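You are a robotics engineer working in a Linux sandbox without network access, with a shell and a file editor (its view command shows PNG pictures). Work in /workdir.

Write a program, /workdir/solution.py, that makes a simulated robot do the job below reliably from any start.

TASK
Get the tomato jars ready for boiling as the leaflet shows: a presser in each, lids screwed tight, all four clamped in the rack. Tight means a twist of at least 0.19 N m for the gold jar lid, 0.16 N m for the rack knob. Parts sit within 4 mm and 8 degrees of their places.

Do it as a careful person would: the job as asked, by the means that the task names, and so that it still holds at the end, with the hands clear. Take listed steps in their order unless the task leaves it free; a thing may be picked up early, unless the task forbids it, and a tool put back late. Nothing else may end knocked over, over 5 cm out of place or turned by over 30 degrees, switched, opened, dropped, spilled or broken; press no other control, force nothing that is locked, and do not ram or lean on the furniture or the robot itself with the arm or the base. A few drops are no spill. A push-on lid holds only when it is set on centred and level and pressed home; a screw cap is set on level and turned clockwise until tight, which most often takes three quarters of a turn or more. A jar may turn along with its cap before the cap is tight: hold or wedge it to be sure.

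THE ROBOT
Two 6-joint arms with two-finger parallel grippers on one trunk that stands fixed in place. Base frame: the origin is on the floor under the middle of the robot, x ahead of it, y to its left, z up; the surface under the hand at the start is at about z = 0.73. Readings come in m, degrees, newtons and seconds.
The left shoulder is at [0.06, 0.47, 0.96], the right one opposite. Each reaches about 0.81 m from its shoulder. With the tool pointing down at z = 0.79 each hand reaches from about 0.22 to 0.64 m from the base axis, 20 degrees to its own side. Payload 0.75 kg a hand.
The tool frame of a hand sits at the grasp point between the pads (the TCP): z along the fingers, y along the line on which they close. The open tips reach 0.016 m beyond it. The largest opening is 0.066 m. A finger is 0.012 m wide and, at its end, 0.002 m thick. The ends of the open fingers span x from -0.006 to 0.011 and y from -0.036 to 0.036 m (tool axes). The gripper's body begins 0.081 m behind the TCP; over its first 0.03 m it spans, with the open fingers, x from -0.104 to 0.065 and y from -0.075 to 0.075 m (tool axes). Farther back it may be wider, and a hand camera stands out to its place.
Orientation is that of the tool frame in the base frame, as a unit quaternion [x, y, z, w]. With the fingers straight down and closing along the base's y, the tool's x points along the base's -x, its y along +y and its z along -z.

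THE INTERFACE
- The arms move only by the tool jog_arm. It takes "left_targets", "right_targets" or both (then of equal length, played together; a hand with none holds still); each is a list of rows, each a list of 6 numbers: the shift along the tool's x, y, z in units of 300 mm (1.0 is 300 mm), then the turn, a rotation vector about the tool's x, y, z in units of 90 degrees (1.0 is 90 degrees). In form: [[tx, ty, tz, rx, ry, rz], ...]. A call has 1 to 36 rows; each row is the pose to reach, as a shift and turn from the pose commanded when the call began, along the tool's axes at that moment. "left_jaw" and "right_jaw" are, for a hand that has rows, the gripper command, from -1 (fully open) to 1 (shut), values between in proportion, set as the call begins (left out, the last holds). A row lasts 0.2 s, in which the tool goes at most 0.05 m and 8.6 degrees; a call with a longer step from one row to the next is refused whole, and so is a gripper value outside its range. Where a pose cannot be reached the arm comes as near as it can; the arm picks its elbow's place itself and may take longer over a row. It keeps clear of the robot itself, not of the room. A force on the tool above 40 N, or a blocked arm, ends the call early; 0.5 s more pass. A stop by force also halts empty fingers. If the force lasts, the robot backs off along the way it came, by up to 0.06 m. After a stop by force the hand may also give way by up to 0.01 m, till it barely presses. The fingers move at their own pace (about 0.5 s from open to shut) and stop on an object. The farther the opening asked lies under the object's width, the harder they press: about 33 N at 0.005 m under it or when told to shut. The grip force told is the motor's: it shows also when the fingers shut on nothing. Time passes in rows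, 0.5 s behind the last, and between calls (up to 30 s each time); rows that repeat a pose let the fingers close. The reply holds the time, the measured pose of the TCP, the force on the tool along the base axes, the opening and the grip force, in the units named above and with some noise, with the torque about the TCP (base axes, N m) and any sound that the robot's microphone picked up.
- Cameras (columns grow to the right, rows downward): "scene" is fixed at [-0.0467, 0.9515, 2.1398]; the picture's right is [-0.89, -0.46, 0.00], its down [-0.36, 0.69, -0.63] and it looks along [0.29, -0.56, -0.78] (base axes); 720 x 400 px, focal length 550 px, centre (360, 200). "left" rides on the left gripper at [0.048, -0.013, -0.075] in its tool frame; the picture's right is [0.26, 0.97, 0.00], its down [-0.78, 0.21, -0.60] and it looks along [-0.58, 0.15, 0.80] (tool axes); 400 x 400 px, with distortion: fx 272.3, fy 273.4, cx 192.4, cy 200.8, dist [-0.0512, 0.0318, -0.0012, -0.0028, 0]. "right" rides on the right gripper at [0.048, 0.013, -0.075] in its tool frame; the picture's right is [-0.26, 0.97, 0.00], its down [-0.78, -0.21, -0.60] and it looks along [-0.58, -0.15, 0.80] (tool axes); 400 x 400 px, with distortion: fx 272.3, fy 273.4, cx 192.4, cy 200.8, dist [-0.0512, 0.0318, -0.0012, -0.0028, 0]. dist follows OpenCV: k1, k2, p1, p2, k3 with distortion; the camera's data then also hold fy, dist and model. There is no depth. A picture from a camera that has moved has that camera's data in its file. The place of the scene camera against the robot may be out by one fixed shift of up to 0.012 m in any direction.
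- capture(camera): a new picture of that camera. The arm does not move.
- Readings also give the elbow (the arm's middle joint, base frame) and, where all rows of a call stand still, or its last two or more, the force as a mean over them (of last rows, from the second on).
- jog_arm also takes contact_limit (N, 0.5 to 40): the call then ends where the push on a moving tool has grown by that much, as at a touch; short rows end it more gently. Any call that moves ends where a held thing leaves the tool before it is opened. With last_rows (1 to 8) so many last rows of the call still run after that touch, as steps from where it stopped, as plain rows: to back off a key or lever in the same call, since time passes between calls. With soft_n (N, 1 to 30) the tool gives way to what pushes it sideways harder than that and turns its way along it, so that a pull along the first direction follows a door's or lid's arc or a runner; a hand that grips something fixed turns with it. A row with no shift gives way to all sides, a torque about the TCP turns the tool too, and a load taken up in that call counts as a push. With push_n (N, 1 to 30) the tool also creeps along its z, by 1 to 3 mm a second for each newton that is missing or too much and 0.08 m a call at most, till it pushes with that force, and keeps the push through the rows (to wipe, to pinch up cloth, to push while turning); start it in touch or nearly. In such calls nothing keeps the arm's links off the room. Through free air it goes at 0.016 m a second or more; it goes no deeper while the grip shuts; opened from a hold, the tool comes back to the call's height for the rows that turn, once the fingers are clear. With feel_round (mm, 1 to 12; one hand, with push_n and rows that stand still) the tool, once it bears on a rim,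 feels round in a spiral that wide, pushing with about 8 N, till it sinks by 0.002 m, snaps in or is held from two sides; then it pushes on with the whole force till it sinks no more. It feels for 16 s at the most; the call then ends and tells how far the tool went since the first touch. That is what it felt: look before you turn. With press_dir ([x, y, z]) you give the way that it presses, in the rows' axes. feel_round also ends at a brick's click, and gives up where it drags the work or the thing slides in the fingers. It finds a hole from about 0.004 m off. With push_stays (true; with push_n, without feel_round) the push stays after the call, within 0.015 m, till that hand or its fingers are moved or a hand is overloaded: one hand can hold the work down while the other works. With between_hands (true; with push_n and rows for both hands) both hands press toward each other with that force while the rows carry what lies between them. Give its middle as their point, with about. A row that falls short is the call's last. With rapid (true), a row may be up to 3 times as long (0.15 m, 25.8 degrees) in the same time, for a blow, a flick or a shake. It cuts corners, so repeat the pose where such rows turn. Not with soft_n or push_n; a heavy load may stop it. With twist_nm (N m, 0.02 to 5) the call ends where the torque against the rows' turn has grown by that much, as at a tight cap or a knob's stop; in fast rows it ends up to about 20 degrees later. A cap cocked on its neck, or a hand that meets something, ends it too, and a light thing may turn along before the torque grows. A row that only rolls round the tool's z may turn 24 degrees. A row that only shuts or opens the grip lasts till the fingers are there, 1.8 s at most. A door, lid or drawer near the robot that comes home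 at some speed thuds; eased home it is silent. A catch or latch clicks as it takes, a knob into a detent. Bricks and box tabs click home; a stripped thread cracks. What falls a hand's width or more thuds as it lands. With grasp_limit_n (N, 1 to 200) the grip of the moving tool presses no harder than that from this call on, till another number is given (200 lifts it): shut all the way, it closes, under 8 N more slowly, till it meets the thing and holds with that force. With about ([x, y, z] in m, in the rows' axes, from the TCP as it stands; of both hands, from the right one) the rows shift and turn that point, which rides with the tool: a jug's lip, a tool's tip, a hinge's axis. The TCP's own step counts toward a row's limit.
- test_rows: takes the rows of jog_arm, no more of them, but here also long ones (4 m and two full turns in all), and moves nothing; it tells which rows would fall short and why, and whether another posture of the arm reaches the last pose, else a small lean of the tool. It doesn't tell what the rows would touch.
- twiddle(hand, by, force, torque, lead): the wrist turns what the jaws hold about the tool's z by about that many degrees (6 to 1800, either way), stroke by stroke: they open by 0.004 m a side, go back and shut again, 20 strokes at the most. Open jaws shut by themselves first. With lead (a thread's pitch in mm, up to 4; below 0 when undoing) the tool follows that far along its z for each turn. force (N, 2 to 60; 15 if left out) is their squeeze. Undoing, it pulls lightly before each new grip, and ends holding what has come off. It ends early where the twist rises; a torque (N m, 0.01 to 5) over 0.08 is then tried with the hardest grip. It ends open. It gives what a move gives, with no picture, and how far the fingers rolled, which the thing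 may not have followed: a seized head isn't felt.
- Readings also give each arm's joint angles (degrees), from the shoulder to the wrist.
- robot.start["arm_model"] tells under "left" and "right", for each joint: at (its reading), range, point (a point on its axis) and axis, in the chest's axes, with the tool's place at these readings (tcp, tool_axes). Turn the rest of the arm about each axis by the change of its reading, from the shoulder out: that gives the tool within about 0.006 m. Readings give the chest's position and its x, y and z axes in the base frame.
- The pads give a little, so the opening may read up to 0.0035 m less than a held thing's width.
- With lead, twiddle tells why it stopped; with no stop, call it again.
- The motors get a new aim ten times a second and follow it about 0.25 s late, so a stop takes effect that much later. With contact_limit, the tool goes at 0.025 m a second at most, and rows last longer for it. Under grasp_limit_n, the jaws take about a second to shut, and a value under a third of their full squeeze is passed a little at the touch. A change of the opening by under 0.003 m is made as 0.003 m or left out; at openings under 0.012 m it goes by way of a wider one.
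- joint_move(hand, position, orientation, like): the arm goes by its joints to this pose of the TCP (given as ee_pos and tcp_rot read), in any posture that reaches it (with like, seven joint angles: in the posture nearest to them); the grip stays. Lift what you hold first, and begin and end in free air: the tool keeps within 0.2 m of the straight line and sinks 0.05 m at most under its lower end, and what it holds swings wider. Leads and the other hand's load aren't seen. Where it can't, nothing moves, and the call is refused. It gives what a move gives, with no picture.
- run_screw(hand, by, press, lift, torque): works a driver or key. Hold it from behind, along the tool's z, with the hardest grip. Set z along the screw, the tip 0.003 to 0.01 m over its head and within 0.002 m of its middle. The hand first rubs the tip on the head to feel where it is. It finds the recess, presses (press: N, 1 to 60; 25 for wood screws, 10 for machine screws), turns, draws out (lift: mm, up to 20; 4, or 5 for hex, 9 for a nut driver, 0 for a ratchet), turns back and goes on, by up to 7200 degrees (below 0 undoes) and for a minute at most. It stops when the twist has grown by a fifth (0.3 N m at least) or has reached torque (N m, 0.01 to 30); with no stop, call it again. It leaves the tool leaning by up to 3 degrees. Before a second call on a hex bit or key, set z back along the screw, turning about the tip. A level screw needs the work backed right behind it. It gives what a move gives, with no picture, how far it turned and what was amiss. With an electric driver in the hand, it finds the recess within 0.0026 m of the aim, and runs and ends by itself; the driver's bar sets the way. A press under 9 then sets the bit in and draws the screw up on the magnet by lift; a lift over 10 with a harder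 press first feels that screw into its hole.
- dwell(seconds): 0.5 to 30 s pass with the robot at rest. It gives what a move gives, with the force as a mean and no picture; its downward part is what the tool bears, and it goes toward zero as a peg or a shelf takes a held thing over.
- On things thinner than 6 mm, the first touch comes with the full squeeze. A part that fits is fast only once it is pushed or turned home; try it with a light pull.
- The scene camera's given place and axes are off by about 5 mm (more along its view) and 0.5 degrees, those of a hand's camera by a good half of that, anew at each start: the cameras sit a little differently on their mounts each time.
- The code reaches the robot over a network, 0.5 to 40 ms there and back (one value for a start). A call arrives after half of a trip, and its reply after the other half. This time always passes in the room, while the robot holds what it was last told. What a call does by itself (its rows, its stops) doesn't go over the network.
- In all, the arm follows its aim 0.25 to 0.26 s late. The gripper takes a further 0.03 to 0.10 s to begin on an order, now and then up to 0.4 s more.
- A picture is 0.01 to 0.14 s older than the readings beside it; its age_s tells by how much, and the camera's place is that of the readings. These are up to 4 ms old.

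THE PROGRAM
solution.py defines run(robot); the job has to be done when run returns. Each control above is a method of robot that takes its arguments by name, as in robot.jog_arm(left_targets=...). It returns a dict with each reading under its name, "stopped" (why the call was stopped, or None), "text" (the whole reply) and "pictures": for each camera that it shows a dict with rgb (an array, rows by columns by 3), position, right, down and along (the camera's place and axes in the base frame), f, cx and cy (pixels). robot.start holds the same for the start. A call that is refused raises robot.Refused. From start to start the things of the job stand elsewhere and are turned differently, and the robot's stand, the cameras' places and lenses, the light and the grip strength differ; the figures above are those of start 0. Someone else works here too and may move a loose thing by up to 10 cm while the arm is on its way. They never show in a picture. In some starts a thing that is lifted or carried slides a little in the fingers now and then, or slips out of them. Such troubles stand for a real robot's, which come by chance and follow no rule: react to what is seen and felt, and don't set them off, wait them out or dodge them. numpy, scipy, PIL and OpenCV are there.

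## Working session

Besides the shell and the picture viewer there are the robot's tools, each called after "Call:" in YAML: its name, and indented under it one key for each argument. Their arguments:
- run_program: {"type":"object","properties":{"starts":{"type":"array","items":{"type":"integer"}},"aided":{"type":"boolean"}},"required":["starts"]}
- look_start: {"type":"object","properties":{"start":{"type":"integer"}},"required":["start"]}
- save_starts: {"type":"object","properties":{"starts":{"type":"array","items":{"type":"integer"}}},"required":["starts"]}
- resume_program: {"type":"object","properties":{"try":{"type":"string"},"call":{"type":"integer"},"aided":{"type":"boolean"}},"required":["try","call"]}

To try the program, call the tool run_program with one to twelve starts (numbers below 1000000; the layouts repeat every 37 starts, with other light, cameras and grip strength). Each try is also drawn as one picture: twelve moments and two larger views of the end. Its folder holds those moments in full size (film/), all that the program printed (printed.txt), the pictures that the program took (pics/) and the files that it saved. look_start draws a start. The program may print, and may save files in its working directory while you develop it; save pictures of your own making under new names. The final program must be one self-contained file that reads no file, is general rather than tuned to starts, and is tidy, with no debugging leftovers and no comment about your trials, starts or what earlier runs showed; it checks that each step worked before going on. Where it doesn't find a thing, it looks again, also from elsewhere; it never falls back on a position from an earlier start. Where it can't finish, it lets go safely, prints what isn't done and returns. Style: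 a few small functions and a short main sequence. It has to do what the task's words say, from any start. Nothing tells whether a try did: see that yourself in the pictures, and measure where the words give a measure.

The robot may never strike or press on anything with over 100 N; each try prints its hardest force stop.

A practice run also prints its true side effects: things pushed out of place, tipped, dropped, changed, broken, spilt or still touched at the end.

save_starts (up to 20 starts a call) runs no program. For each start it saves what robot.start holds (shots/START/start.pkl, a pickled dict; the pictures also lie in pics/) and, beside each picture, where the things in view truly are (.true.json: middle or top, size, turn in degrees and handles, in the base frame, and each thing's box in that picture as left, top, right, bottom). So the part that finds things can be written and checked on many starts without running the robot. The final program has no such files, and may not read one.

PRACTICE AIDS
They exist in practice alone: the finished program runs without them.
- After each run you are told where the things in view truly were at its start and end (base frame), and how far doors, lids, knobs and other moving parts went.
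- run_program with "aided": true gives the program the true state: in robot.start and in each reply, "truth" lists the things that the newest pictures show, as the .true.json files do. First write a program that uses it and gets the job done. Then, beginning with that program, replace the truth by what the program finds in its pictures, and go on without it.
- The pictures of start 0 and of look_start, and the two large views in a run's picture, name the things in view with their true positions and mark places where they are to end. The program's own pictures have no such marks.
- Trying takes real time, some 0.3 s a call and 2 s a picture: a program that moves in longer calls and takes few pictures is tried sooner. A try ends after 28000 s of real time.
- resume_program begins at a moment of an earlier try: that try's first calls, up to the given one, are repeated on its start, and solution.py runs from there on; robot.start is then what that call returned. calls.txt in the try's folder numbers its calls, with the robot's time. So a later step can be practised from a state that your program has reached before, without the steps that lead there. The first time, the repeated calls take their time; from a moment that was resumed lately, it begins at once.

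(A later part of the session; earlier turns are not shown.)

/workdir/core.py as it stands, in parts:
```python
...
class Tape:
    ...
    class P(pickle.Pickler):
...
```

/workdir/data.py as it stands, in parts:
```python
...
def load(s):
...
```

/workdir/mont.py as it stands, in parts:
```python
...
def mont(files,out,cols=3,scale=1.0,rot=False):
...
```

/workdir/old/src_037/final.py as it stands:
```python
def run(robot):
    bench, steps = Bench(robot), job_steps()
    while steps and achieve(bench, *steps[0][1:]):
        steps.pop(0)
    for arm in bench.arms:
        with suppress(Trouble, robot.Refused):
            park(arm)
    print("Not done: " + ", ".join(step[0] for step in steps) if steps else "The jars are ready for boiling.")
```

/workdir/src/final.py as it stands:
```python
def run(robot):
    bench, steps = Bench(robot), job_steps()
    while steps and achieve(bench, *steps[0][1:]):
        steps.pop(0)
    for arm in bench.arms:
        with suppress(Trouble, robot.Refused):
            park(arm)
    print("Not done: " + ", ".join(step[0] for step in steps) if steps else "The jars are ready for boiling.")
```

Call:
run_program:
  starts: [27,28,29,30,31,32,33,34,35,36]

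```text
start 27: the program ran to its end; ended at 1960 s after 1073 calls; force stops 2, the hardest at 41 N; side effects: none; picture: runs/057_start27/film.png
truly, at the start (base frame, m): boiling rack middle [0.431, -0.099, 0.794], turned -88.0 degrees; small tomato jar middle [0.396, 0.13, 0.779], turned -13.0 degrees; jar presser middle [0.502, 0.174, 0.746], turned 142.0 degrees; small tomato jar middle [0.548, 0.265, 0.779], turned 144.0 degrees; jar presser middle [0.286, 0.214, 0.738], turned 22.0 degrees; small tomato jar middle [0.633, 0.056, 0.779], turned 21.0 degrees; jar presser middle [0.402, 0.199, 0.746], turned -90.0 degrees; small tomato jar middle [0.581, 0.147, 0.779], turned -12.0 degrees; jar presser middle [0.402, 0.267, 0.746], turned -90.0 degrees; clamp plate middle [0.594, -0.3, 0.748], turned -90.0 degrees; gold jar lid middle [0.25, -0.277, 0.736], turned 130.0 degrees; gold jar lid middle [0.407, -0.318, 0.744], turned 2.0 degrees; gold jar lid middle [0.487, -0.27, 0.744], turned -90.0 degrees; gold jar lid middle [0.534, -0.405, 0.744], turned -92.0 degrees; rack knob middle [0.465, -0.44, 0.748], turned -90.0 degrees; tomato jar board middle [0.515, 0.165, 0.734], turned -90.0 degrees
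truly, at the end (base frame, m): boiling rack middle [0.302, -0.048, 0.794], turned -93.0 degrees; small tomato jar middle [0.345, -0.095, 0.778], turned -110.0 degrees; jar presser middle [0.258, 0.001, 0.807], turned -75.0 degrees; small tomato jar middle [0.254, -0.09, 0.778], turned 55.0 degrees; small tomato jar middle [0.258, 0.0, 0.778], turned 109.0 degrees; small tomato jar middle [0.351, -0.003, 0.778], turned 144.0 degrees; clamp plate middle [0.302, -0.048, 0.832], turned -42.0 degrees; gold jar lid middle [0.345, -0.095, 0.815], turned -85.0 degrees; gold jar lid middle [0.254, -0.09, 0.815], turned -80.0 degrees; gold jar lid middle [0.351, -0.003, 0.815], turned 154.0 degrees; gold jar lid middle [0.258, 0.0, 0.815], turned 165.0 degrees; rack knob middle [0.302, -0.048, 0.852], turned -26.0 degrees; jar lid board middle [0.515, -0.355, 0.734], turned -90.0 degrees; tomato jar board middle [0.515, 0.165, 0.734], turned -90.0 degrees; orange t-shirt middle [0.627, 0.458, 0.767], its own corners (two of the hem, then the upper outer ends) [[0.559, 0.456, 0.738], [0.615, 0.46, 0.737], [0.659, 0.363, 0.737], [0.572, 0.535, 0.737]], the middle of its top edge [0.73, 0.447, 0.738], 21% lying open
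Lid 1 is tight at 0.26 N m.
Lid 2 is tight at 0.25 N m.
Lid 3 is tight at 0.25 N m.
Lid 4 is tight at 0.27 N m.
The knob is tight at 0.36 N m.
The jars are ready for boiling.

start 28: the program ran to its end; ended at 1909 s after 1069 calls; force stops 0; side effects: none; picture: runs/057_start28/film.png
truly, at the start (base frame, m): boiling rack middle [0.53, 0.005, 0.794], turned -90.0 degrees; small tomato jar middle [0.525, 0.18, 0.779], turned -90.0 degrees; jar presser middle [0.445, 0.225, 0.746], turned -145.0 degrees; small tomato jar middle [0.538, 0.307, 0.779], turned -108.0 degrees; jar presser middle [0.334, 0.271, 0.738], turned -72.0 degrees; small tomato jar middle [0.65, 0.16, 0.779], turned -37.0 degrees; jar presser middle [0.343, 0.362, 0.738], turned -106.0 degrees; small tomato jar middle [0.629, 0.342, 0.779], turned -75.0 degrees; jar presser middle [0.452, 0.367, 0.746], turned -90.0 degrees; clamp plate middle [0.644, -0.2, 0.748], turned -90.0 degrees; gold jar lid middle [0.455, -0.17, 0.744], turned -90.0 degrees; gold jar lid middle [0.437, -0.291, 0.744], turned -36.0 degrees; gold jar lid middle [0.536, -0.264, 0.744], turned -26.0 degrees; gold jar lid middle [0.583, -0.347, 0.744], turned -91.0 degrees; rack knob middle [0.515, -0.34, 0.748], turned -90.0 degrees; jar lid board middle [0.565, -0.255, 0.734], turned -90.0 degrees
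truly, at the end (base frame, m): boiling rack middle [0.305, -0.005, 0.794], turned -84.0 degrees; small tomato jar middle [0.263, -0.055, 0.778], turned 170.0 degrees; small tomato jar middle [0.355, -0.045, 0.778], turned -77.0 degrees; small tomato jar middle [0.256, 0.034, 0.778], turned 125.0 degrees; small tomato jar middle [0.347, 0.045, 0.778], turned 97.0 degrees; clamp plate middle [0.305, -0.005, 0.832], turned -48.0 degrees; gold jar lid middle [0.263, -0.055, 0.815], turned 168.0 degrees; gold jar lid middle [0.355, -0.045, 0.815], turned -94.0 degrees; gold jar lid middle [0.347, 0.045, 0.815], turned -107.0 degrees; gold jar lid middle [0.256, 0.034, 0.815], turned -140.0 degrees; rack knob middle [0.305, -0.005, 0.852], turned -35.0 degrees; tomato jar board middle [0.565, 0.265, 0.734], turned -90.0 degrees; jar lid board middle [0.565, -0.255, 0.734], turned -90.0 degrees
Lid 1 is tight at 0.28 N m.
Lid 2 is tight at 0.27 N m.
Lid 3 is tight at 0.33 N m.
Lid 4 is tight at 0.26 N m.
The knob is tight at 0.34 N m.
The jars are ready for boiling.

start 29: the program ran to its end; ended at 2218 s after 1234 calls; force stops 1, the hardest at 40 N; side effects: none; picture: runs/057_start29/film.png
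truly, at the start (base frame, m): boiling rack middle [0.496, 0.002, 0.794], turned -92.0 degrees; small tomato jar middle [0.536, 0.363, 0.779], turned 112.0 degrees; jar presser middle [0.478, 0.166, 0.746], turned -106.0 degrees; small tomato jar middle [0.475, 0.28, 0.779], turned -90.0 degrees; jar presser middle [0.402, 0.231, 0.746], turned -90.0 degrees; small tomato jar middle [0.562, 0.203, 0.779], turned 36.0 degrees; jar presser middle [0.396, 0.379, 0.746], turned -132.0 degrees; small tomato jar middle [0.616, 0.364, 0.779], turned 1.0 degrees; jar presser middle [0.283, 0.263, 0.738], turned 64.0 degrees; clamp plate middle [0.628, -0.307, 0.748], turned 0.0 degrees; gold jar lid middle [0.415, -0.158, 0.744], turned -59.0 degrees; gold jar lid middle [0.282, -0.198, 0.736], turned -112.0 degrees; gold jar lid middle [0.618, -0.201, 0.744], turned 28.0 degrees; gold jar lid middle [0.521, -0.173, 0.744], turned 149.0 degrees; rack knob middle [0.465, -0.34, 0.748], turned -90.0 degrees; jar lid board middle [0.515, -0.255, 0.734], turned -90.0 degrees
truly, at the end (base frame, m): boiling rack middle [0.307, 0.003, 0.794], turned -101.0 degrees; small tomato jar middle [0.252, -0.032, 0.778], turned -164.0 degrees; small tomato jar middle [0.343, -0.049, 0.778], turned -50.0 degrees; small tomato jar middle [0.269, 0.057, 0.778], turned -169.0 degrees; small tomato jar middle [0.362, 0.039, 0.778], turned 119.0 degrees; clamp plate middle [0.306, 0.003, 0.832], turned 48.0 degrees; gold jar lid middle [0.252, -0.032, 0.815], turned -159.0 degrees; gold jar lid middle [0.343, -0.049, 0.815], turned 157.0 degrees; gold jar lid middle [0.269, 0.057, 0.815], turned -91.0 degrees; gold jar lid middle [0.362, 0.039, 0.815], turned -30.0 degrees; rack knob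 middle [0.307, 0.003, 0.852], turned -40.0 degrees; jar lid board middle [0.515, -0.255, 0.734], turned -90.0 degrees; tomato jar board middle [0.515, 0.265, 0.734], turned -90.0 degrees
Trouble: the rack does not slide
Trouble: the rack is not where it was slid to
Lid 1 is tight at 0.29 N m.
Lid 2 is tight at 0.28 N m.
Lid 3 is tight at 0.24 N m.
Lid 4 is tight at 0.28 N m.
The knob is tight at 0.36 N m.
The jars are ready for boiling.

start 30: the program ran to its end; ended at 2028 s after 1122 calls; force stops 1, the hardest at 41 N; side effects: none; picture: runs/057_start30/film.png
truly, at the start (base frame, m): boiling rack middle [0.477, -0.052, 0.794], turned -89.0 degrees; small tomato jar middle [0.441, 0.11, 0.779], turned 110.0 degrees; jar presser middle [0.64, 0.228, 0.746], turned 91.0 degrees; small tomato jar middle [0.475, 0.23, 0.779], turned -90.0 degrees; jar presser middle [0.402, 0.181, 0.746], turned -90.0 degrees; small tomato jar middle [0.565, 0.13, 0.779], turned -90.0 degrees; jar presser middle [0.292, 0.225, 0.738], turned -28.0 degrees; small tomato jar middle [0.556, 0.281, 0.779], turned 136.0 degrees; jar presser middle [0.376, 0.337, 0.746], turned 163.0 degrees; clamp plate middle [0.594, -0.25, 0.748], turned -90.0 degrees; gold jar lid middle [0.405, -0.22, 0.744], turned -90.0 degrees; gold jar lid middle [0.242, -0.25, 0.736], turned 25.0 degrees; gold jar lid middle [0.487, -0.22, 0.744], turned -90.0 degrees; gold jar lid middle [0.601, -0.36, 0.744], turned -119.0 degrees; rack knob middle [0.465, -0.39, 0.748], turned -90.0 degrees; tomato jar board middle [0.515, 0.215, 0.734], turned -90.0 degrees
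truly, at the end (base frame, m): boiling rack middle [0.307, 0.0, 0.794], turned -90.0 degrees; small tomato jar middle [0.262, -0.045, 0.778], turned -72.0 degrees; small tomato jar middle [0.353, -0.044, 0.778], turned -38.0 degrees; small tomato jar middle [0.263, 0.046, 0.778], turned 113.0 degrees; small tomato jar middle [0.355, 0.046, 0.778], turned -69.0 degrees; clamp plate middle [0.308, 0.001, 0.832], turned -46.0 degrees; gold jar lid middle [0.262, -0.045, 0.815], turned 168.0 degrees; gold jar lid middle [0.353, -0.044, 0.815], turned 174.0 degrees; gold jar lid middle [0.355, 0.046, 0.815], turned 179.0 degrees; gold jar lid middle [0.263, 0.046, 0.815], turned -165.0 degrees; rack knob middle [0.307, 0.0, 0.852], turned -34.0 degrees; jar lid board middle [0.515, -0.305, 0.734], turned -90.0 degrees; tomato jar board middle [0.515, 0.215, 0.734], turned -90.0 degrees
Lid 1 is tight at 0.24 N m.
Lid 2 is tight at 0.24 N m.
Lid 3 is tight at 0.23 N m.
Lid 4 is tight at 0.24 N m.
Trouble: the right arm was stopped: stopped in row 6 (right hand): the held thing left the tool; the commanded pose is now the measured one
The knob is tight at 0.28 N m.
The jars are ready for boiling.

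start 31: the program ran to its end; ended at 1936 s after 1075 calls; force stops 1, the hardest at 40 N; side effects: none; picture: runs/057_start31/film.png
truly, at the start (base frame, m): boiling rack middle [0.512, -0.104, 0.794], turned -91.0 degrees; small tomato jar middle [0.549, 0.067, 0.779], turned 176.0 degrees; jar presser middle [0.457, 0.063, 0.746], turned -90.0 degrees; small tomato jar middle [0.705, 0.22, 0.779], turned -98.0 degrees; jar presser middle [0.386, 0.24, 0.738], turned -17.0 degrees; small tomato jar middle [0.634, 0.055, 0.779], turned 89.0 degrees; jar presser middle [0.384, 0.132, 0.738], turned 24.0 degrees; small tomato jar middle [0.587, 0.264, 0.779], turned -62.0 degrees; jar presser middle [0.456, 0.267, 0.746], turned -90.0 degrees; clamp plate middle [0.644, -0.3, 0.748], turned -90.0 degrees; gold jar lid middle [0.455, -0.27, 0.744], turned -90.0 degrees; gold jar lid middle [0.295, -0.311, 0.736], turned 139.0 degrees; gold jar lid middle [0.537, -0.27, 0.744], turned -90.0 degrees; gold jar lid middle [0.58, -0.435, 0.744], turned 176.0 degrees; rack knob middle [0.516, -0.341, 0.748], turned -11.0 degrees; tomato jar board middle [0.57, 0.166, 0.734], turned -90.0 degrees
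truly, at the end (base frame, m): boiling rack middle [0.304, 0.006, 0.794], turned -99.0 degrees; small tomato jar middle [0.251, -0.031, 0.778], turned 66.0 degrees; small tomato jar middle [0.358, 0.044, 0.778], turned 58.0 degrees; small tomato jar middle [0.267, 0.058, 0.778], turned -106.0 degrees; small tomato jar middle [0.342, -0.045, 0.778], turned -134.0 degrees; clamp plate middle [0.304, 0.007, 0.832], turned -43.0 degrees; gold jar lid middle [0.251, -0.031, 0.815], turned -171.0 degrees; gold jar lid middle [0.342, -0.045, 0.815], turned 67.0 degrees; gold jar lid middle [0.358, 0.044, 0.815], turned -180.0 degrees; gold jar lid middle [0.267, 0.058, 0.815], turned 121.0 degrees; rack knob middle [0.304, 0.006, 0.852], turned 41.0 degrees; jar lid board middle [0.565, -0.355, 0.734], turned -90.0 degrees; tomato jar board middle [0.569, 0.166, 0.734], turned -90.0 degrees
Lid 1 is tight at 0.25 N m.
Lid 2 is tight at 0.30 N m.
Lid 3 is tight at 0.24 N m.
Lid 4 is tight at 0.27 N m.
The knob is tight at 0.30 N m.
The jars are ready for boiling.

start 32: the program ran to its end; ended at 2092 s after 1151 calls; force stops 1, the hardest at 42 N; side effects: none; picture: runs/057_start32/film.png
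truly, at the start (base frame, m): boiling rack middle [0.431, -0.046, 0.794], turned -94.0 degrees; small tomato jar middle [0.398, 0.17, 0.779], turned 105.0 degrees; jar presser middle [0.555, 0.314, 0.746], turned 134.0 degrees; small tomato jar middle [0.477, 0.266, 0.779], turned -103.0 degrees; jar presser middle [0.28, 0.192, 0.738], turned -118.0 degrees; small tomato jar middle [0.634, 0.095, 0.779], turned -11.0 degrees; jar presser middle [0.392, 0.328, 0.746], turned -13.0 degrees; small tomato jar middle [0.613, 0.233, 0.779], turned -45.0 degrees; jar presser middle [0.288, 0.316, 0.738], turned -117.0 degrees; clamp plate middle [0.594, -0.25, 0.748], turned -90.0 degrees; gold jar lid middle [0.405, -0.22, 0.744], turned -90.0 degrees; gold jar lid middle [0.372, -0.31, 0.744], turned -60.0 degrees; gold jar lid middle [0.487, -0.22, 0.744], turned -90.0 degrees; gold jar lid middle [0.551, -0.396, 0.744], turned 124.0 degrees; rack knob middle [0.465, -0.39, 0.748], turned -90.0 degrees; tomato jar board middle [0.515, 0.215, 0.734], turned -90.0 degrees
truly, at the end (base frame, m): boiling rack middle [0.302, -0.001, 0.794], turned -99.0 degrees; small tomato jar middle [0.341, -0.056, 0.778], turned 108.0 degrees; small tomato jar middle [0.249, -0.042, 0.778], turned 56.0 degrees; small tomato jar middle [0.265, 0.05, 0.778], turned 144.0 degrees; small tomato jar middle [0.356, 0.036, 0.778], turned 123.0 degrees; clamp plate middle [0.303, -0.001, 0.832], turned -46.0 degrees; gold jar lid middle [0.249, -0.042, 0.815], turned 177.0 degrees; gold jar lid middle [0.341, -0.056, 0.815], turned -177.0 degrees; gold jar lid middle [0.356, 0.036, 0.815], turned 171.0 degrees; gold jar lid middle [0.265, 0.05, 0.815], turned 64.0 degrees; rack knob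 middle [0.302, -0.001, 0.852], turned -29.0 degrees; jar lid board middle [0.515, -0.305, 0.734], turned -90.0 degrees; tomato jar board middle [0.515, 0.215, 0.734], turned -90.0 degrees
Trouble: the left arm was stopped: stopped in row 9 (left hand): the held thing left the tool; the commanded pose is now the measured one
Lid 1 is tight at 0.28 N m.
Lid 2 is tight at 0.25 N m.
Lid 3 is tight at 0.24 N m.
Lid 4 is tight at 0.28 N m.
The knob is tight at 0.31 N m.
The jars are ready for boiling.

start 33: the program ran to its end; ended at 2103 s after 1151 calls; force stops 3, the hardest at 43 N; side effects: none; picture: runs/057_start33/film.png
truly, at the start (base frame, m): boiling rack middle [0.547, 0.006, 0.794], turned 97.0 degrees; small tomato jar middle [0.475, 0.18, 0.779], turned -90.0 degrees; jar presser middle [0.563, 0.183, 0.746], turned 7.0 degrees; small tomato jar middle [0.478, 0.301, 0.779], turned -141.0 degrees; jar presser middle [0.37, 0.254, 0.745], turned 151.0 degrees; small tomato jar middle [0.611, 0.367, 0.779], turned -177.0 degrees; jar presser middle [0.282, 0.3, 0.738], turned 17.0 degrees; small tomato jar middle [0.565, 0.28, 0.779], turned -90.0 degrees; jar presser middle [0.37, 0.34, 0.745], turned 57.0 degrees; clamp plate middle [0.594, -0.2, 0.748], turned -90.0 degrees; gold jar lid middle [0.387, -0.361, 0.744], turned -43.0 degrees; gold jar lid middle [0.25, -0.162, 0.736], turned 48.0 degrees; gold jar lid middle [0.591, -0.317, 0.744], turned 95.0 degrees; gold jar lid middle [0.491, -0.26, 0.744], turned -90.0 degrees; rack knob middle [0.465, -0.34, 0.748], turned -90.0 degrees; jar lid board middle [0.515, -0.255, 0.734], turned -90.0 degrees
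truly, at the end (base frame, m): boiling rack middle [0.308, 0.0, 0.794], turned 100.0 degrees; small tomato jar middle [0.27, -0.055, 0.778], turned -176.0 degrees; jar presser middle [0.252, 0.039, 0.807], turned 173.0 degrees; small tomato jar middle [0.361, -0.039, 0.778], turned -99.0 degrees; small tomato jar middle [0.253, 0.037, 0.778], turned 30.0 degrees; small tomato jar middle [0.347, 0.053, 0.778], turned 89.0 degrees; clamp plate middle [0.308, 0.001, 0.832], turned -46.0 degrees; gold jar lid middle [0.361, -0.039, 0.815], turned -151.0 degrees; gold jar lid middle [0.27, -0.055, 0.815], turned -173.0 degrees; gold jar lid middle [0.253, 0.037, 0.815], turned 2.0 degrees; gold jar lid middle [0.347, 0.053, 0.815], turned -157.0 degrees; rack knob middle [0.308, 0.0, 0.852], turned -35.0 degrees; tomato jar board middle [0.515, 0.265, 0.734], turned -90.0 degrees; jar lid board middle [0.515, -0.255, 0.734], turned -90.0 degrees
Trouble: the rack is not where it was slid to
Lid 1 is tight at 0.25 N m.
Lid 2 is tight at 0.23 N m.
Lid 3 is tight at 0.23 N m.
Lid 4 is tight at 0.24 N m.
The knob is tight at 0.31 N m.
The jars are ready for boiling.

start 34: the program ran to its end; ended at 2044 s after 1133 calls; force stops 0; side effects: none; picture: runs/057_start34/film.png
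truly, at the start (base frame, m): boiling rack middle [0.488, 0.05, 0.794], turned -90.0 degrees; small tomato jar middle [0.496, 0.243, 0.779], turned 81.0 degrees; jar presser middle [0.391, 0.215, 0.746], turned -61.0 degrees; small tomato jar middle [0.475, 0.33, 0.779], turned -90.0 degrees; jar presser middle [0.402, 0.281, 0.746], turned -90.0 degrees; small tomato jar middle [0.613, 0.243, 0.779], turned -44.0 degrees; jar presser middle [0.401, 0.391, 0.746], turned -54.0 degrees; small tomato jar middle [0.587, 0.339, 0.779], turned 133.0 degrees; jar presser middle [0.302, 0.324, 0.738], turned 162.0 degrees; clamp plate middle [0.594, -0.15, 0.748], turned -90.0 degrees; gold jar lid middle [0.405, -0.12, 0.744], turned -90.0 degrees; gold jar lid middle [0.248, -0.187, 0.736], turned 82.0 degrees; gold jar lid middle [0.493, -0.169, 0.744], turned 80.0 degrees; gold jar lid middle [0.611, -0.272, 0.744], turned 76.0 degrees; rack knob middle [0.465, -0.29, 0.748], turned -90.0 degrees; tomato jar board middle [0.515, 0.315, 0.734], turned -90.0 degrees
truly, at the end (base frame, m): boiling rack middle [0.3, 0.01, 0.794], turned -89.0 degrees; small tomato jar middle [0.255, -0.036, 0.778], turned -112.0 degrees; small tomato jar middle [0.347, -0.034, 0.778], turned -36.0 degrees; small tomato jar middle [0.255, 0.054, 0.778], turned 137.0 degrees; small tomato jar middle [0.344, 0.058, 0.778], turned -128.0 degrees; clamp plate middle [0.301, 0.01, 0.832], turned -56.0 degrees; gold jar lid middle [0.255, -0.036, 0.815], turned 170.0 degrees; gold jar lid middle [0.347, -0.034, 0.815], turned -120.0 degrees; gold jar lid middle [0.344, 0.058, 0.815], turned -62.0 degrees; gold jar lid middle [0.255, 0.054, 0.815], turned 24.0 degrees; rack knob middle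 [0.3, 0.01, 0.852], turned -45.0 degrees; jar lid board middle [0.515, -0.205, 0.734], turned -90.0 degrees; tomato jar board middle [0.515, 0.315, 0.734], turned -90.0 degrees
Trouble: a presser is no longer where it was
Lid 1 is tight at 0.26 N m.
Lid 2 is tight at 0.27 N m.
Lid 3 is tight at 0.29 N m.
Lid 4 is tight at 0.28 N m.
The knob is tight at 0.31 N m.
The jars are ready for boiling.

start 35: the program ran to its end; ended at 1944 s after 1072 calls; force stops 0; side effects: none; picture: runs/057_start35/film.png
truly, at the start (base frame, m): boiling rack middle [0.463, 0.048, 0.794], turned -87.0 degrees; small tomato jar middle [0.475, 0.23, 0.779], turned -90.0 degrees; jar presser middle [0.402, 0.213, 0.746], turned -90.0 degrees; small tomato jar middle [0.585, 0.211, 0.779], turned 33.0 degrees; jar presser middle [0.402, 0.281, 0.746], turned -90.0 degrees; small tomato jar middle [0.54, 0.409, 0.779], turned -67.0 degrees; jar presser middle [0.38, 0.359, 0.746], turned 15.0 degrees; small tomato jar middle [0.596, 0.314, 0.779], turned 136.0 degrees; jar presser middle [0.311, 0.425, 0.738], turned 149.0 degrees; clamp plate middle [0.609, -0.198, 0.748], turned -95.0 degrees; gold jar lid middle [0.405, -0.12, 0.744], turned -90.0 degrees; gold jar lid middle [0.207, -0.151, 0.736], turned -1.0 degrees; gold jar lid middle [0.536, -0.341, 0.743], turned 160.0 degrees; gold jar lid middle [0.491, -0.21, 0.744], turned -90.0 degrees; rack knob middle [0.465, -0.29, 0.748], turned -90.0 degrees; jar lid board middle [0.515, -0.205, 0.734], turned -90.0 degrees
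truly, at the end (base frame, m): boiling rack middle [0.3, 0.011, 0.794], turned -85.0 degrees; small tomato jar middle [0.35, -0.029, 0.778], turned -26.0 degrees; small tomato jar middle [0.252, 0.053, 0.778], turned -114.0 degrees; small tomato jar middle [0.258, -0.037, 0.778], turned 132.0 degrees; small tomato jar middle [0.341, 0.061, 0.778], turned -120.0 degrees; clamp plate middle [0.3, 0.012, 0.832], turned -50.0 degrees; gold jar lid middle [0.258, -0.037, 0.815], turned -172.0 degrees; gold jar lid middle [0.35, -0.029, 0.815], turned 118.0 degrees; gold jar lid middle [0.341, 0.061, 0.815], turned 115.0 degrees; gold jar lid middle [0.252, 0.053, 0.815], turned -156.0 degrees; rack knob middle [0.3, 0.011, 0.852], turned -44.0 degrees; tomato jar board middle [0.515, 0.315, 0.734], turned -90.0 degrees; jar lid board middle [0.515, -0.205, 0.734], turned -90.0 degrees
Lid 1 is tight at 0.28 N m.
Lid 2 is tight at 0.25 N m.
Lid 3 is tight at 0.21 N m.
Lid 4 is tight at 0.28 N m.
The knob is tight at 0.37 N m.
The jars are ready for boiling.

start 36: the program ran to its end; ended at 1952 s after 1080 calls; force stops 2, the hardest at 44 N; side effects: none; picture: runs/057_start36/film.png
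truly, at the start (base frame, m): boiling rack middle [0.459, -0.095, 0.794], turned -89.0 degrees; small tomato jar middle [0.529, 0.136, 0.779], turned -3.0 degrees; jar presser middle [0.402, 0.063, 0.746], turned -90.0 degrees; small tomato jar middle [0.522, 0.22, 0.779], turned -33.0 degrees; jar presser middle [0.318, 0.283, 0.738], turned -64.0 degrees; small tomato jar middle [0.627, 0.057, 0.779], turned -116.0 degrees; jar presser middle [0.306, 0.18, 0.738], turned -165.0 degrees; small tomato jar middle [0.607, 0.159, 0.779], turned 90.0 degrees; jar presser middle [0.393, 0.29, 0.746], turned -85.0 degrees; clamp plate middle [0.644, -0.391, 0.748], turned 15.0 degrees; gold jar lid middle [0.405, -0.27, 0.744], turned -90.0 degrees; gold jar lid middle [0.372, -0.353, 0.744], turned 165.0 degrees; gold jar lid middle [0.616, -0.262, 0.744], turned 146.0 degrees; gold jar lid middle [0.491, -0.36, 0.744], turned -90.0 degrees; rack knob middle [0.465, -0.44, 0.748], turned -90.0 degrees; jar lid board middle [0.515, -0.355, 0.734], turned -90.0 degrees
truly, at the end (base frame, m): boiling rack middle [0.3, -0.053, 0.794], turned -96.0 degrees; small tomato jar middle [0.25, -0.096, 0.778], turned -119.0 degrees; jar presser middle [0.26, -0.002, 0.807], turned 128.0 degrees; small tomato jar middle [0.341, -0.105, 0.778], turned 143.0 degrees; small tomato jar middle [0.261, -0.003, 0.778], turned 54.0 degrees; jar presser middle [0.35, -0.013, 0.807], turned 62.0 degrees; small tomato jar middle [0.351, -0.013, 0.778], turned -74.0 degrees; clamp plate middle [0.3, -0.052, 0.832], turned 65.0 degrees; gold jar lid middle [0.25, -0.096, 0.815], turned -177.0 degrees; gold jar lid middle [0.341, -0.105, 0.815], turned 109.0 degrees; gold jar lid middle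 [0.261, -0.003, 0.815], turned 94.0 degrees; gold jar lid middle [0.351, -0.013, 0.815], turned -166.0 degrees; rack knob middle [0.3, -0.053, 0.852], turned -29.0 degrees; tomato jar board middle [0.515, 0.165, 0.734], turned -90.0 degrees; jar lid board middle [0.515, -0.355, 0.734], turned -90.0 degrees; orange t-shirt middle [0.626, 0.458, 0.767], its own corners (two of the hem, then the upper outer ends) [[0.559, 0.456, 0.738], [0.615, 0.46, 0.737], [0.659, 0.363, 0.737], [0.572, 0.535, 0.737]], the middle of its top edge [0.73, 0.447, 0.738], 21% lying open
Lid 1 is tight at 0.26 N m.
Lid 2 is tight at 0.27 N m.
Lid 3 is tight at 0.25 N m.
Lid 4 is tight at 0.22 N m.
The knob is tight at 0.32 N m.
The jars are ready for boiling.
```

```bash
cd /workdir && cmp solution.py final.py && cmp solution.py runs/057_start27/solution.py && echo same; ls runs/057_start27 runs/057_start27/film; ls runs/057_start27/pics | wc -l; ls runs/057_start27/pics | sed -n '1,6p;$p'; head -3 runs/057_start27/calls.txt | cut -c1-200; cat mont.py
```

```text
same
runs/057_start27:
calls.txt
film
film.png
pics
printed.txt
solution.py

runs/057_start27/film:
00_0s.png
01_49s.png
02_100s.png
03_182s.png
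04_283s.png
05_442s.png
06_689s.png
07_858s.png
08_1064s.png
09_1312s.png
10_1615s.png
11_1960s.png
342
000_left.json
000_left.png
000_right.json
000_right.png
000_scene.json
000_scene.png
893_left.png
1 5.8 s jog_arm
2 9.3 s jog_arm
3 9.4 s capture
import sys,cv2,numpy as np
def mont(files,out,cols=3,scale=1.0,rot=False):
    ims=[]
    for f in files:
        im=cv2.imread(f) if isinstance(f,str) else f
        if rot: im=im[::-1,::-1].copy()
        if scale!=1: im=cv2.resize(im,None,fx=scale,fy=scale,interpolation=cv2.INTER_CUBIC)
        if isinstance(f,str): cv2.putText(im,f[-28:],(2,12),0,0.4,(0,255,255),1)
        ims.append(im)
    h=max(i.shape[0] for i in ims);w=max(i.shape[1] for i in ims)
    rows=(len(ims)+cols-1)//cols
    M=np.zeros((rows*h,cols*w,3),np.uint8)
    for k,i in enumerate(ims):
        M[k//cols*h:k//cols*h+i.shape[0],k%cols*w:k%cols*w+i.shape[1]]=i
    cv2.imwrite(out,M)
if __name__=='__main__':
    mont(sys.argv[4:],sys.argv[1],int(sys.argv[2]),float(sys.argv[3]))
```

View /workdir/runs/057_start32/film.png

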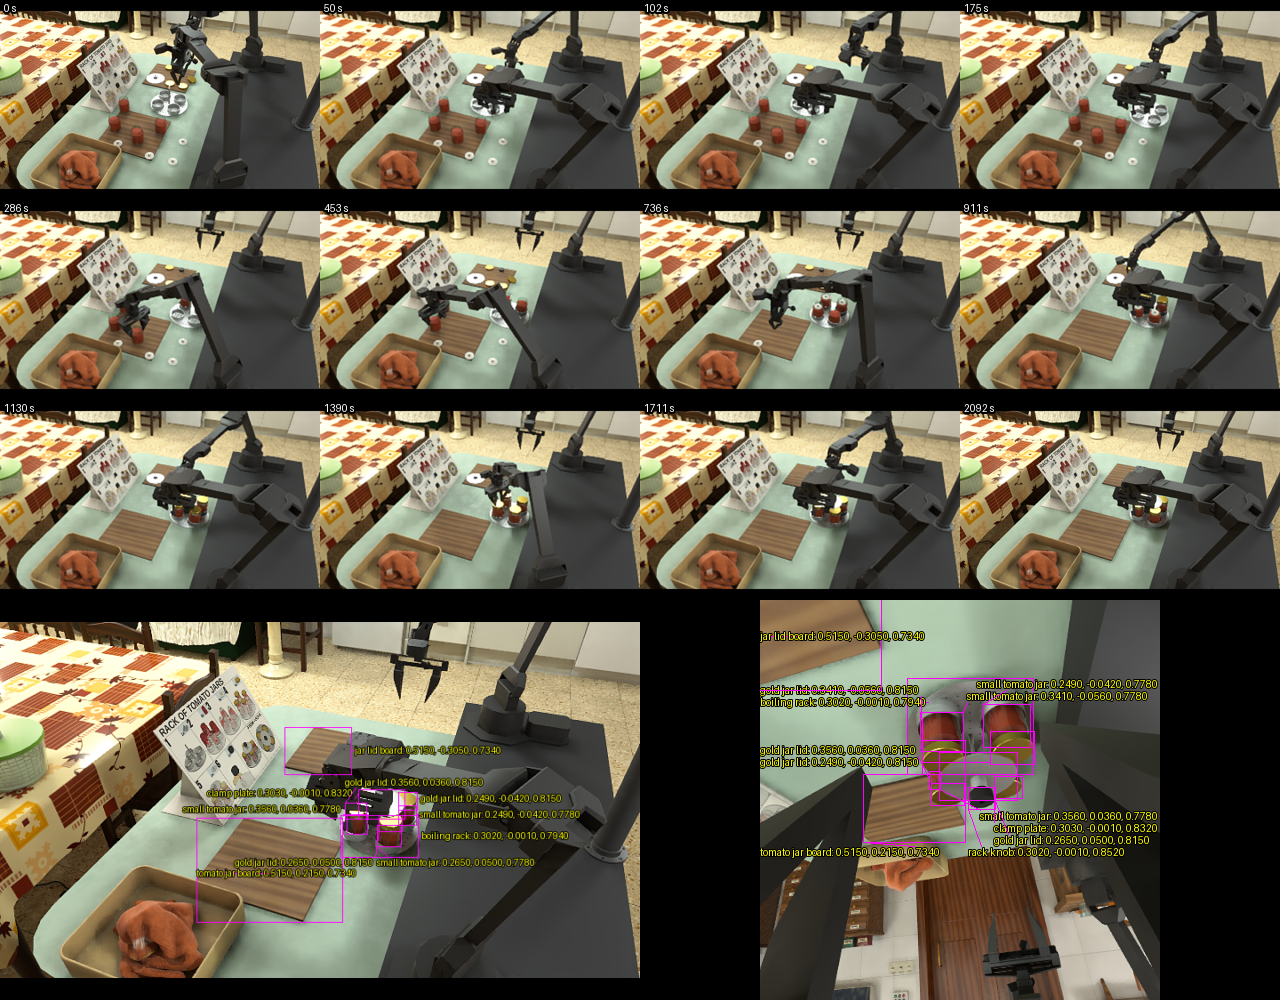

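```bash
cd /workdir && cat > t107.py <<'E'
import glob,json,cv2,numpy as np,mont
J={27:[(.345,-.095),(.254,-.09),(.258,0),(.351,-.003)],28:[(.263,-.055),(.355,-.045),(.256,.034),(.347,.045)],29:[(.252,-.032),(.343,-.049),(.269,.057),(.362,.039)],
30:[(.262,-.045),(.353,-.044),(.263,.046),(.355,.046)],31:[(.251,-.031),(.358,.044),(.267,.058),(.342,-.045)],32:[(.341,-.056),(.249,-.042),(.265,.05),(.356,.036)],
33:[(.27,-.055),(.361,-.039),(.253,.037),(.347,.053)],34:[(.255,-.036),(.347,-.034),(.255,.054),(.344,.058)],35:[(.35,-.029),(.252,.053),(.258,-.037),(.341,.061)],36:[(.25,-.096),(.341,-.105),(.261,-.003),(.351,-.013)]}
R={27:(.302,-.048,-93),28:(.305,-.005,-84),29:(.307,.003,-101),30:(.307,0,-90),31:(.304,.006,-99),32:(.302,-.001,-99),33:(.308,0,100),34:(.3,.01,-89),35:(.3,.011,-85),36:(.3,-.053,-96)}
A=[];B=[]
for s,js in J.items():
    x,y,a=R[s];cups=complex(x,y)+np.exp(1j*np.radians(a))*.046*np.array([1+1j,1-1j,-1+1j,-1-1j])
    off=[round(1e3*np.abs(cups-complex(*j)).min(),1) for j in js]
    fs=sorted([f for f in glob.glob(f'runs/057_start{s}/pics/*.png') if 'scene' not in f],key=lambda f:int(f.split('/')[-1].split('_')[0]))
    best=(-1,None)
    for f in fs[60:]:
        c=json.load(open(f[:-3]+'json'));P=np.c_[js,[.803]*4]-c['position'];L=P@np.array([c['right'],c['down'],c['along']]).T
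        if L[:,2].min()<.05 or L[:,2].max()>.32: continue
        u=np.int32(L[:,:2]/L[:,2:]*c['f']+[c['cx'],c['cy']])
        if u.min()<15 or u.max()>385: continue
        im=cv2.imread(f).astype(float);red=(im[...,2]>1.8*im[...,1]).mean()
        w=min(np.median(im[v-12:v+12,h-12:h+12].min(2)) for h,v in u)
        if red>.02 and w>best[0]: best=(w,f)
    print(s,'jar off cup (mm)',off,best);A.append(best[1]);B.append(fs[-2])
mont.mont(A,'v/a.png',5,.8);mont.mont(B,'v/b.png',5,.8)
E
python t107.py
```

```text
27 jar off cup (mm) [np.float64(1.4), np.float64(1.6), np.float64(0.6), np.float64(1.6)] (np.float64(182.0), 'runs/057_start27/pics/411_right.png')
28 jar off cup (mm) [np.float64(1.2), np.float64(1.1), np.float64(2.5), np.float64(1.2)] (np.float64(153.0), 'runs/057_start28/pics/390_right.png')
29 jar off cup (mm) [np.float64(1.7), np.float64(2.0), np.float64(1.6), np.float64(1.1)] (np.float64(162.0), 'runs/057_start29/pics/512_right.png')
30 jar off cup (mm) [np.float64(1.4), np.float64(2.0), np.float64(2.0), np.float64(2.0)] (np.float64(152.5), 'runs/057_start30/pics/392_right.png')
31 jar off cup (mm) [np.float64(1.3), np.float64(1.4), np.float64(1.4), np.float64(1.6)] (np.float64(174.5), 'runs/057_start31/pics/410_right.png')
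32 jar off cup (mm) [np.float64(2.5), np.float64(2.8), np.float64(2.0), np.float64(1.8)] (np.float64(166.0), 'runs/057_start32/pics/438_right.png')
33 jar off cup (mm) [np.float64(1.8), np.float64(1.7), np.float64(1.7), np.float64(1.7)] (np.float64(165.0), 'runs/057_start33/pics/461_left.png')
34 jar off cup (mm) [np.float64(0.8), np.float64(1.2), np.float64(2.2), np.float64(1.7)] (np.float64(160.0), 'runs/057_start34/pics/424_left.png')
35 jar off cup (mm) [np.float64(1.8), np.float64(1.8), np.float64(1.8), np.float64(0.8)] (np.float64(146.0), 'runs/057_start35/pics/370_right.png')
36 jar off cup (mm) [np.float64(2.1), np.float64(1.4), np.float64(2.0), np.float64(1.0)] (np.float64(166.0), 'runs/057_start36/pics/400_left.png')
```

View /workdir/v/a.png

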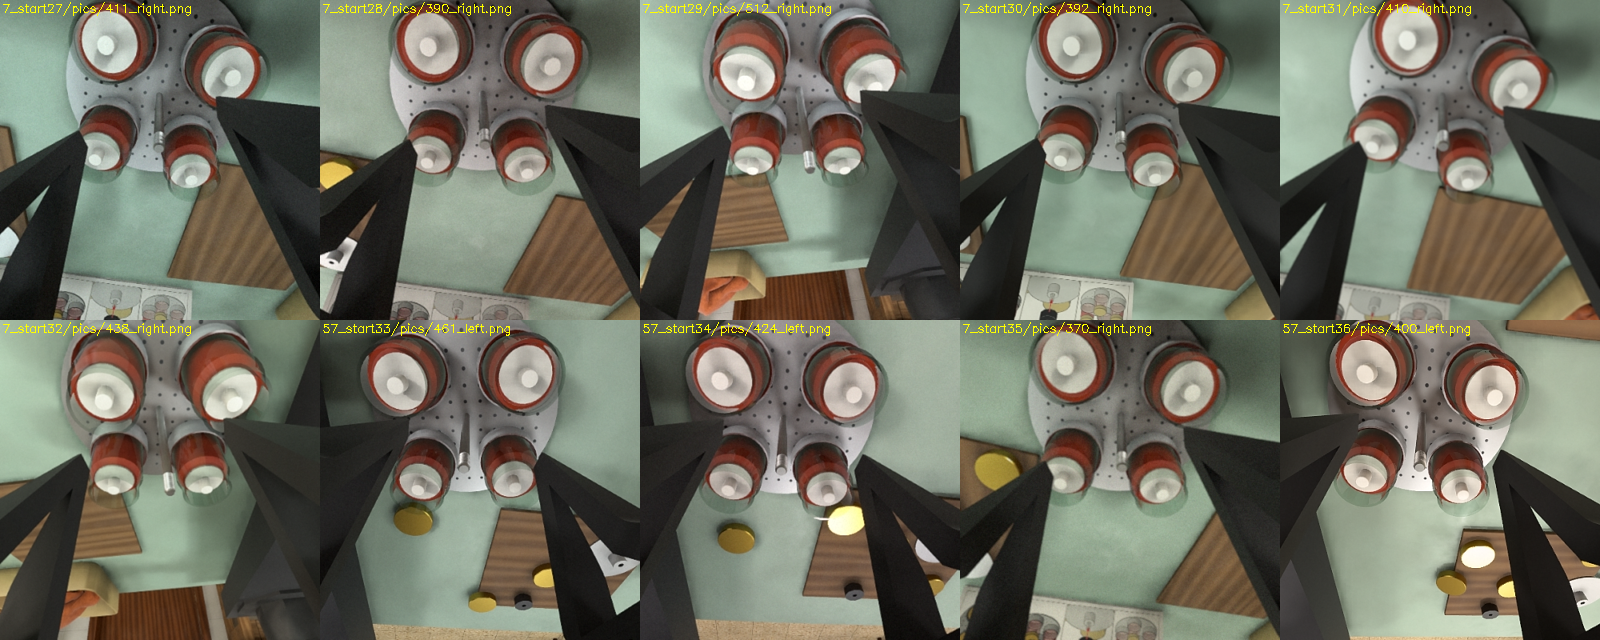

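View /workdir/v/b.png

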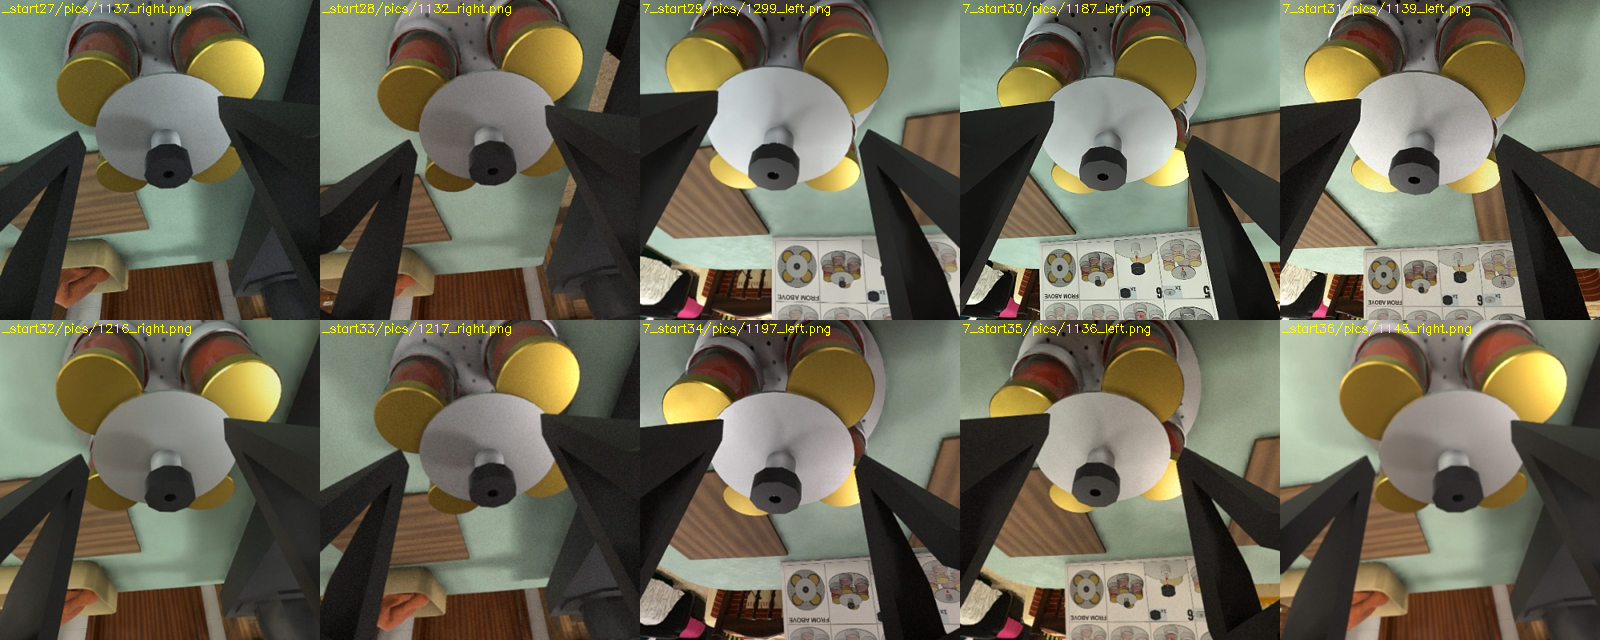

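```bash
cd /workdir && cat > t108.py <<'E'
import glob,json,cv2,numpy as np,mont
F=[]
for s in(29,30,32,33,34):
    fs=sorted([f for f in glob.glob(f'runs/057_start{s}/pics/*.png') if 'scene' not in f],key=lambda f:int(f.split('/')[-1].split('_')[0]))
    C=[json.load(open(f[:-3]+'json')) for f in fs];P=np.array([c['position'] for c in C])
    # a survey repeats the viewpoints of the first one
    left=[i for i,f in enumerate(fs) if 'left' in f]
    first=next(i for i in left[10:] if all('left' in f for f in fs[i:i+8]) and all('right' in f for f in fs[i+8:i+16]))
    S=[i for i in range(first+16,len(fs)-8) if np.abs(P[i:i+8]-P[first:first+8]).max()<.03]
    print(s,[fs[i].split('/')[-1] for i in S])
    for i in S: F+=[fs[i-2],fs[i-1],fs[i+1],fs[i+(10 if s==30 else 2)],fs[i+(15 if s==30 else 6)]]
mont.mont(F,'v/a.png',5,.7)
E
python t108.py; grep -ih stop runs/057_start3[02]/calls.txt | head
```

```text
29 ['113_left.png', '194_left.png']
30 ['822_left.png']
32 ['176_left.png']
33 ['140_left.png']
34 ['330_left.png']
```

View /workdir/v/a.png

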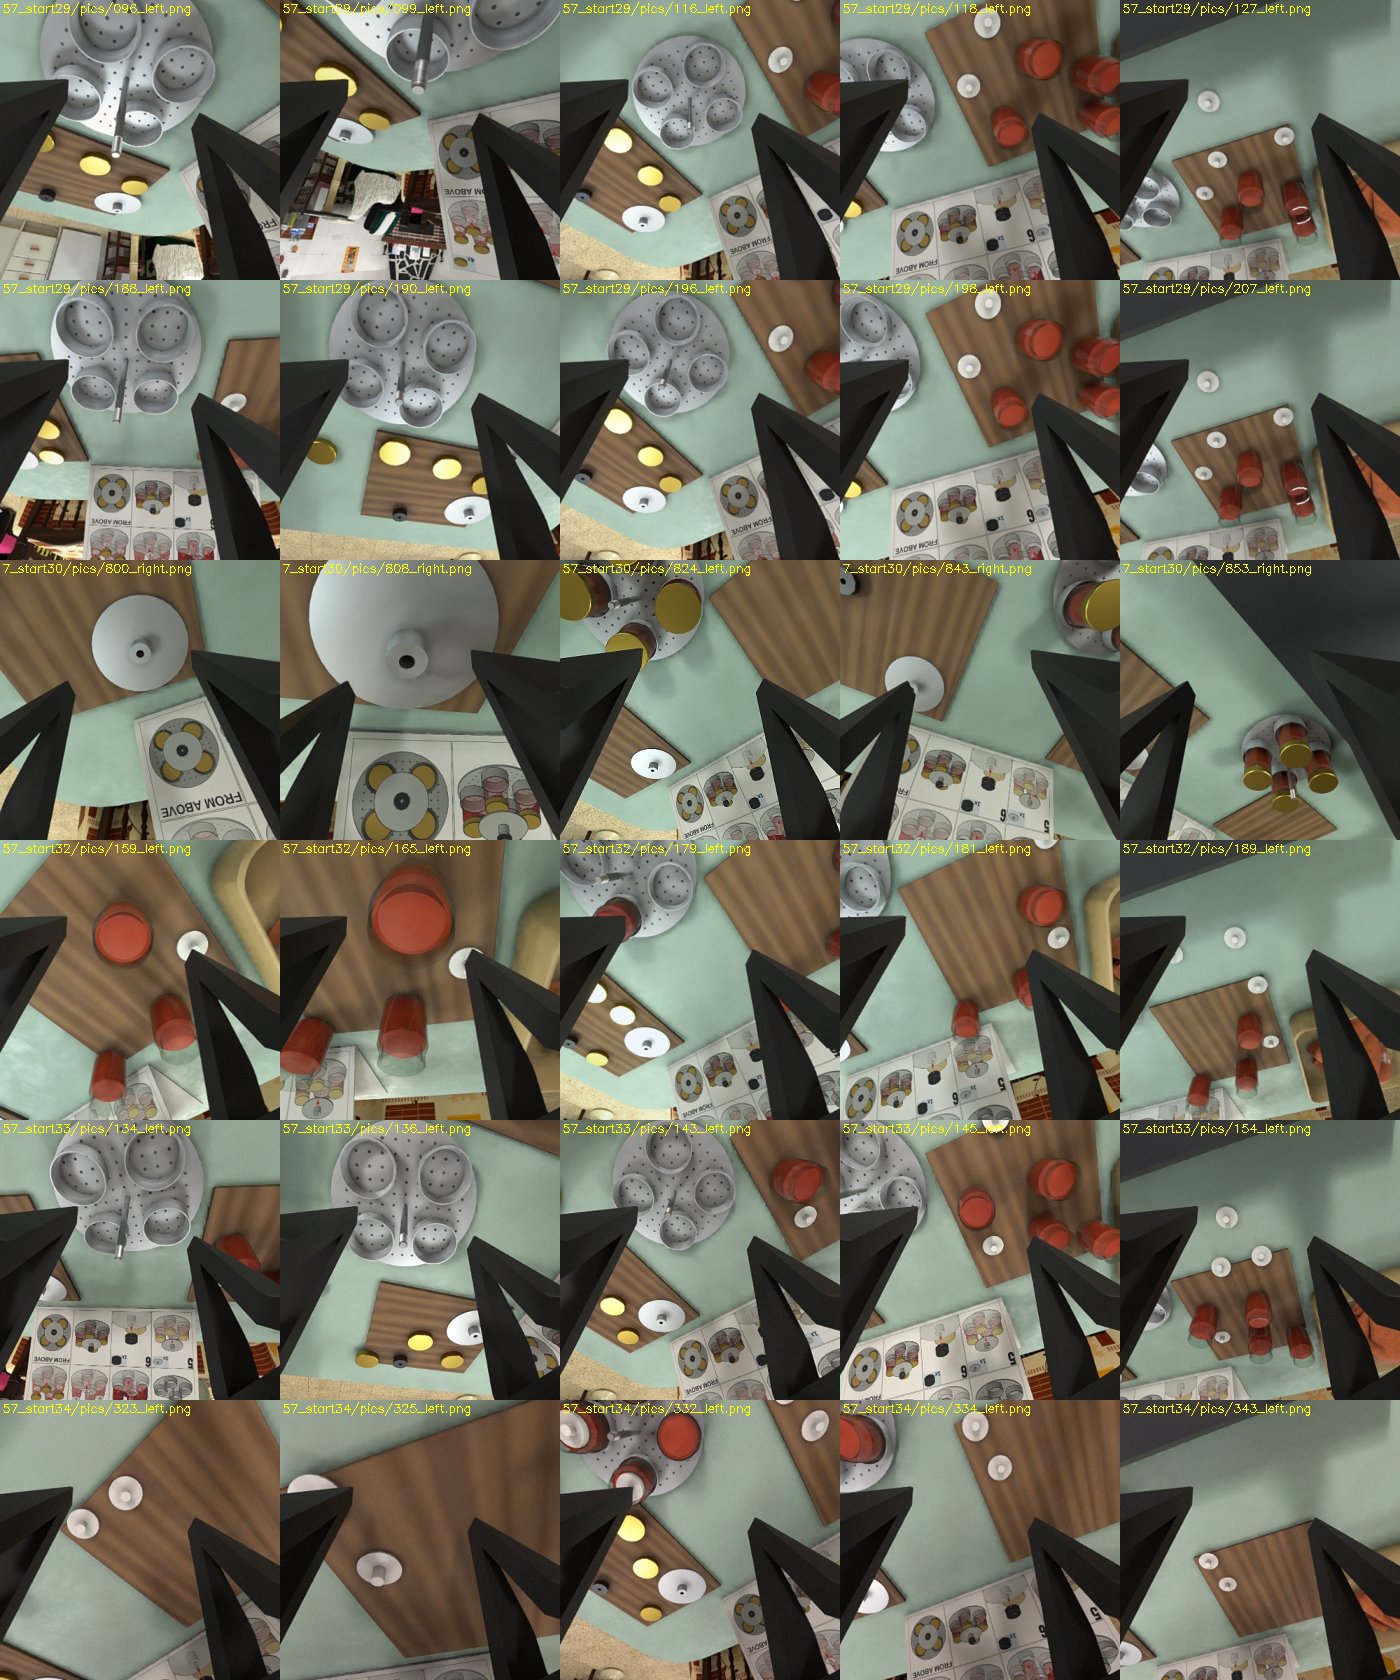

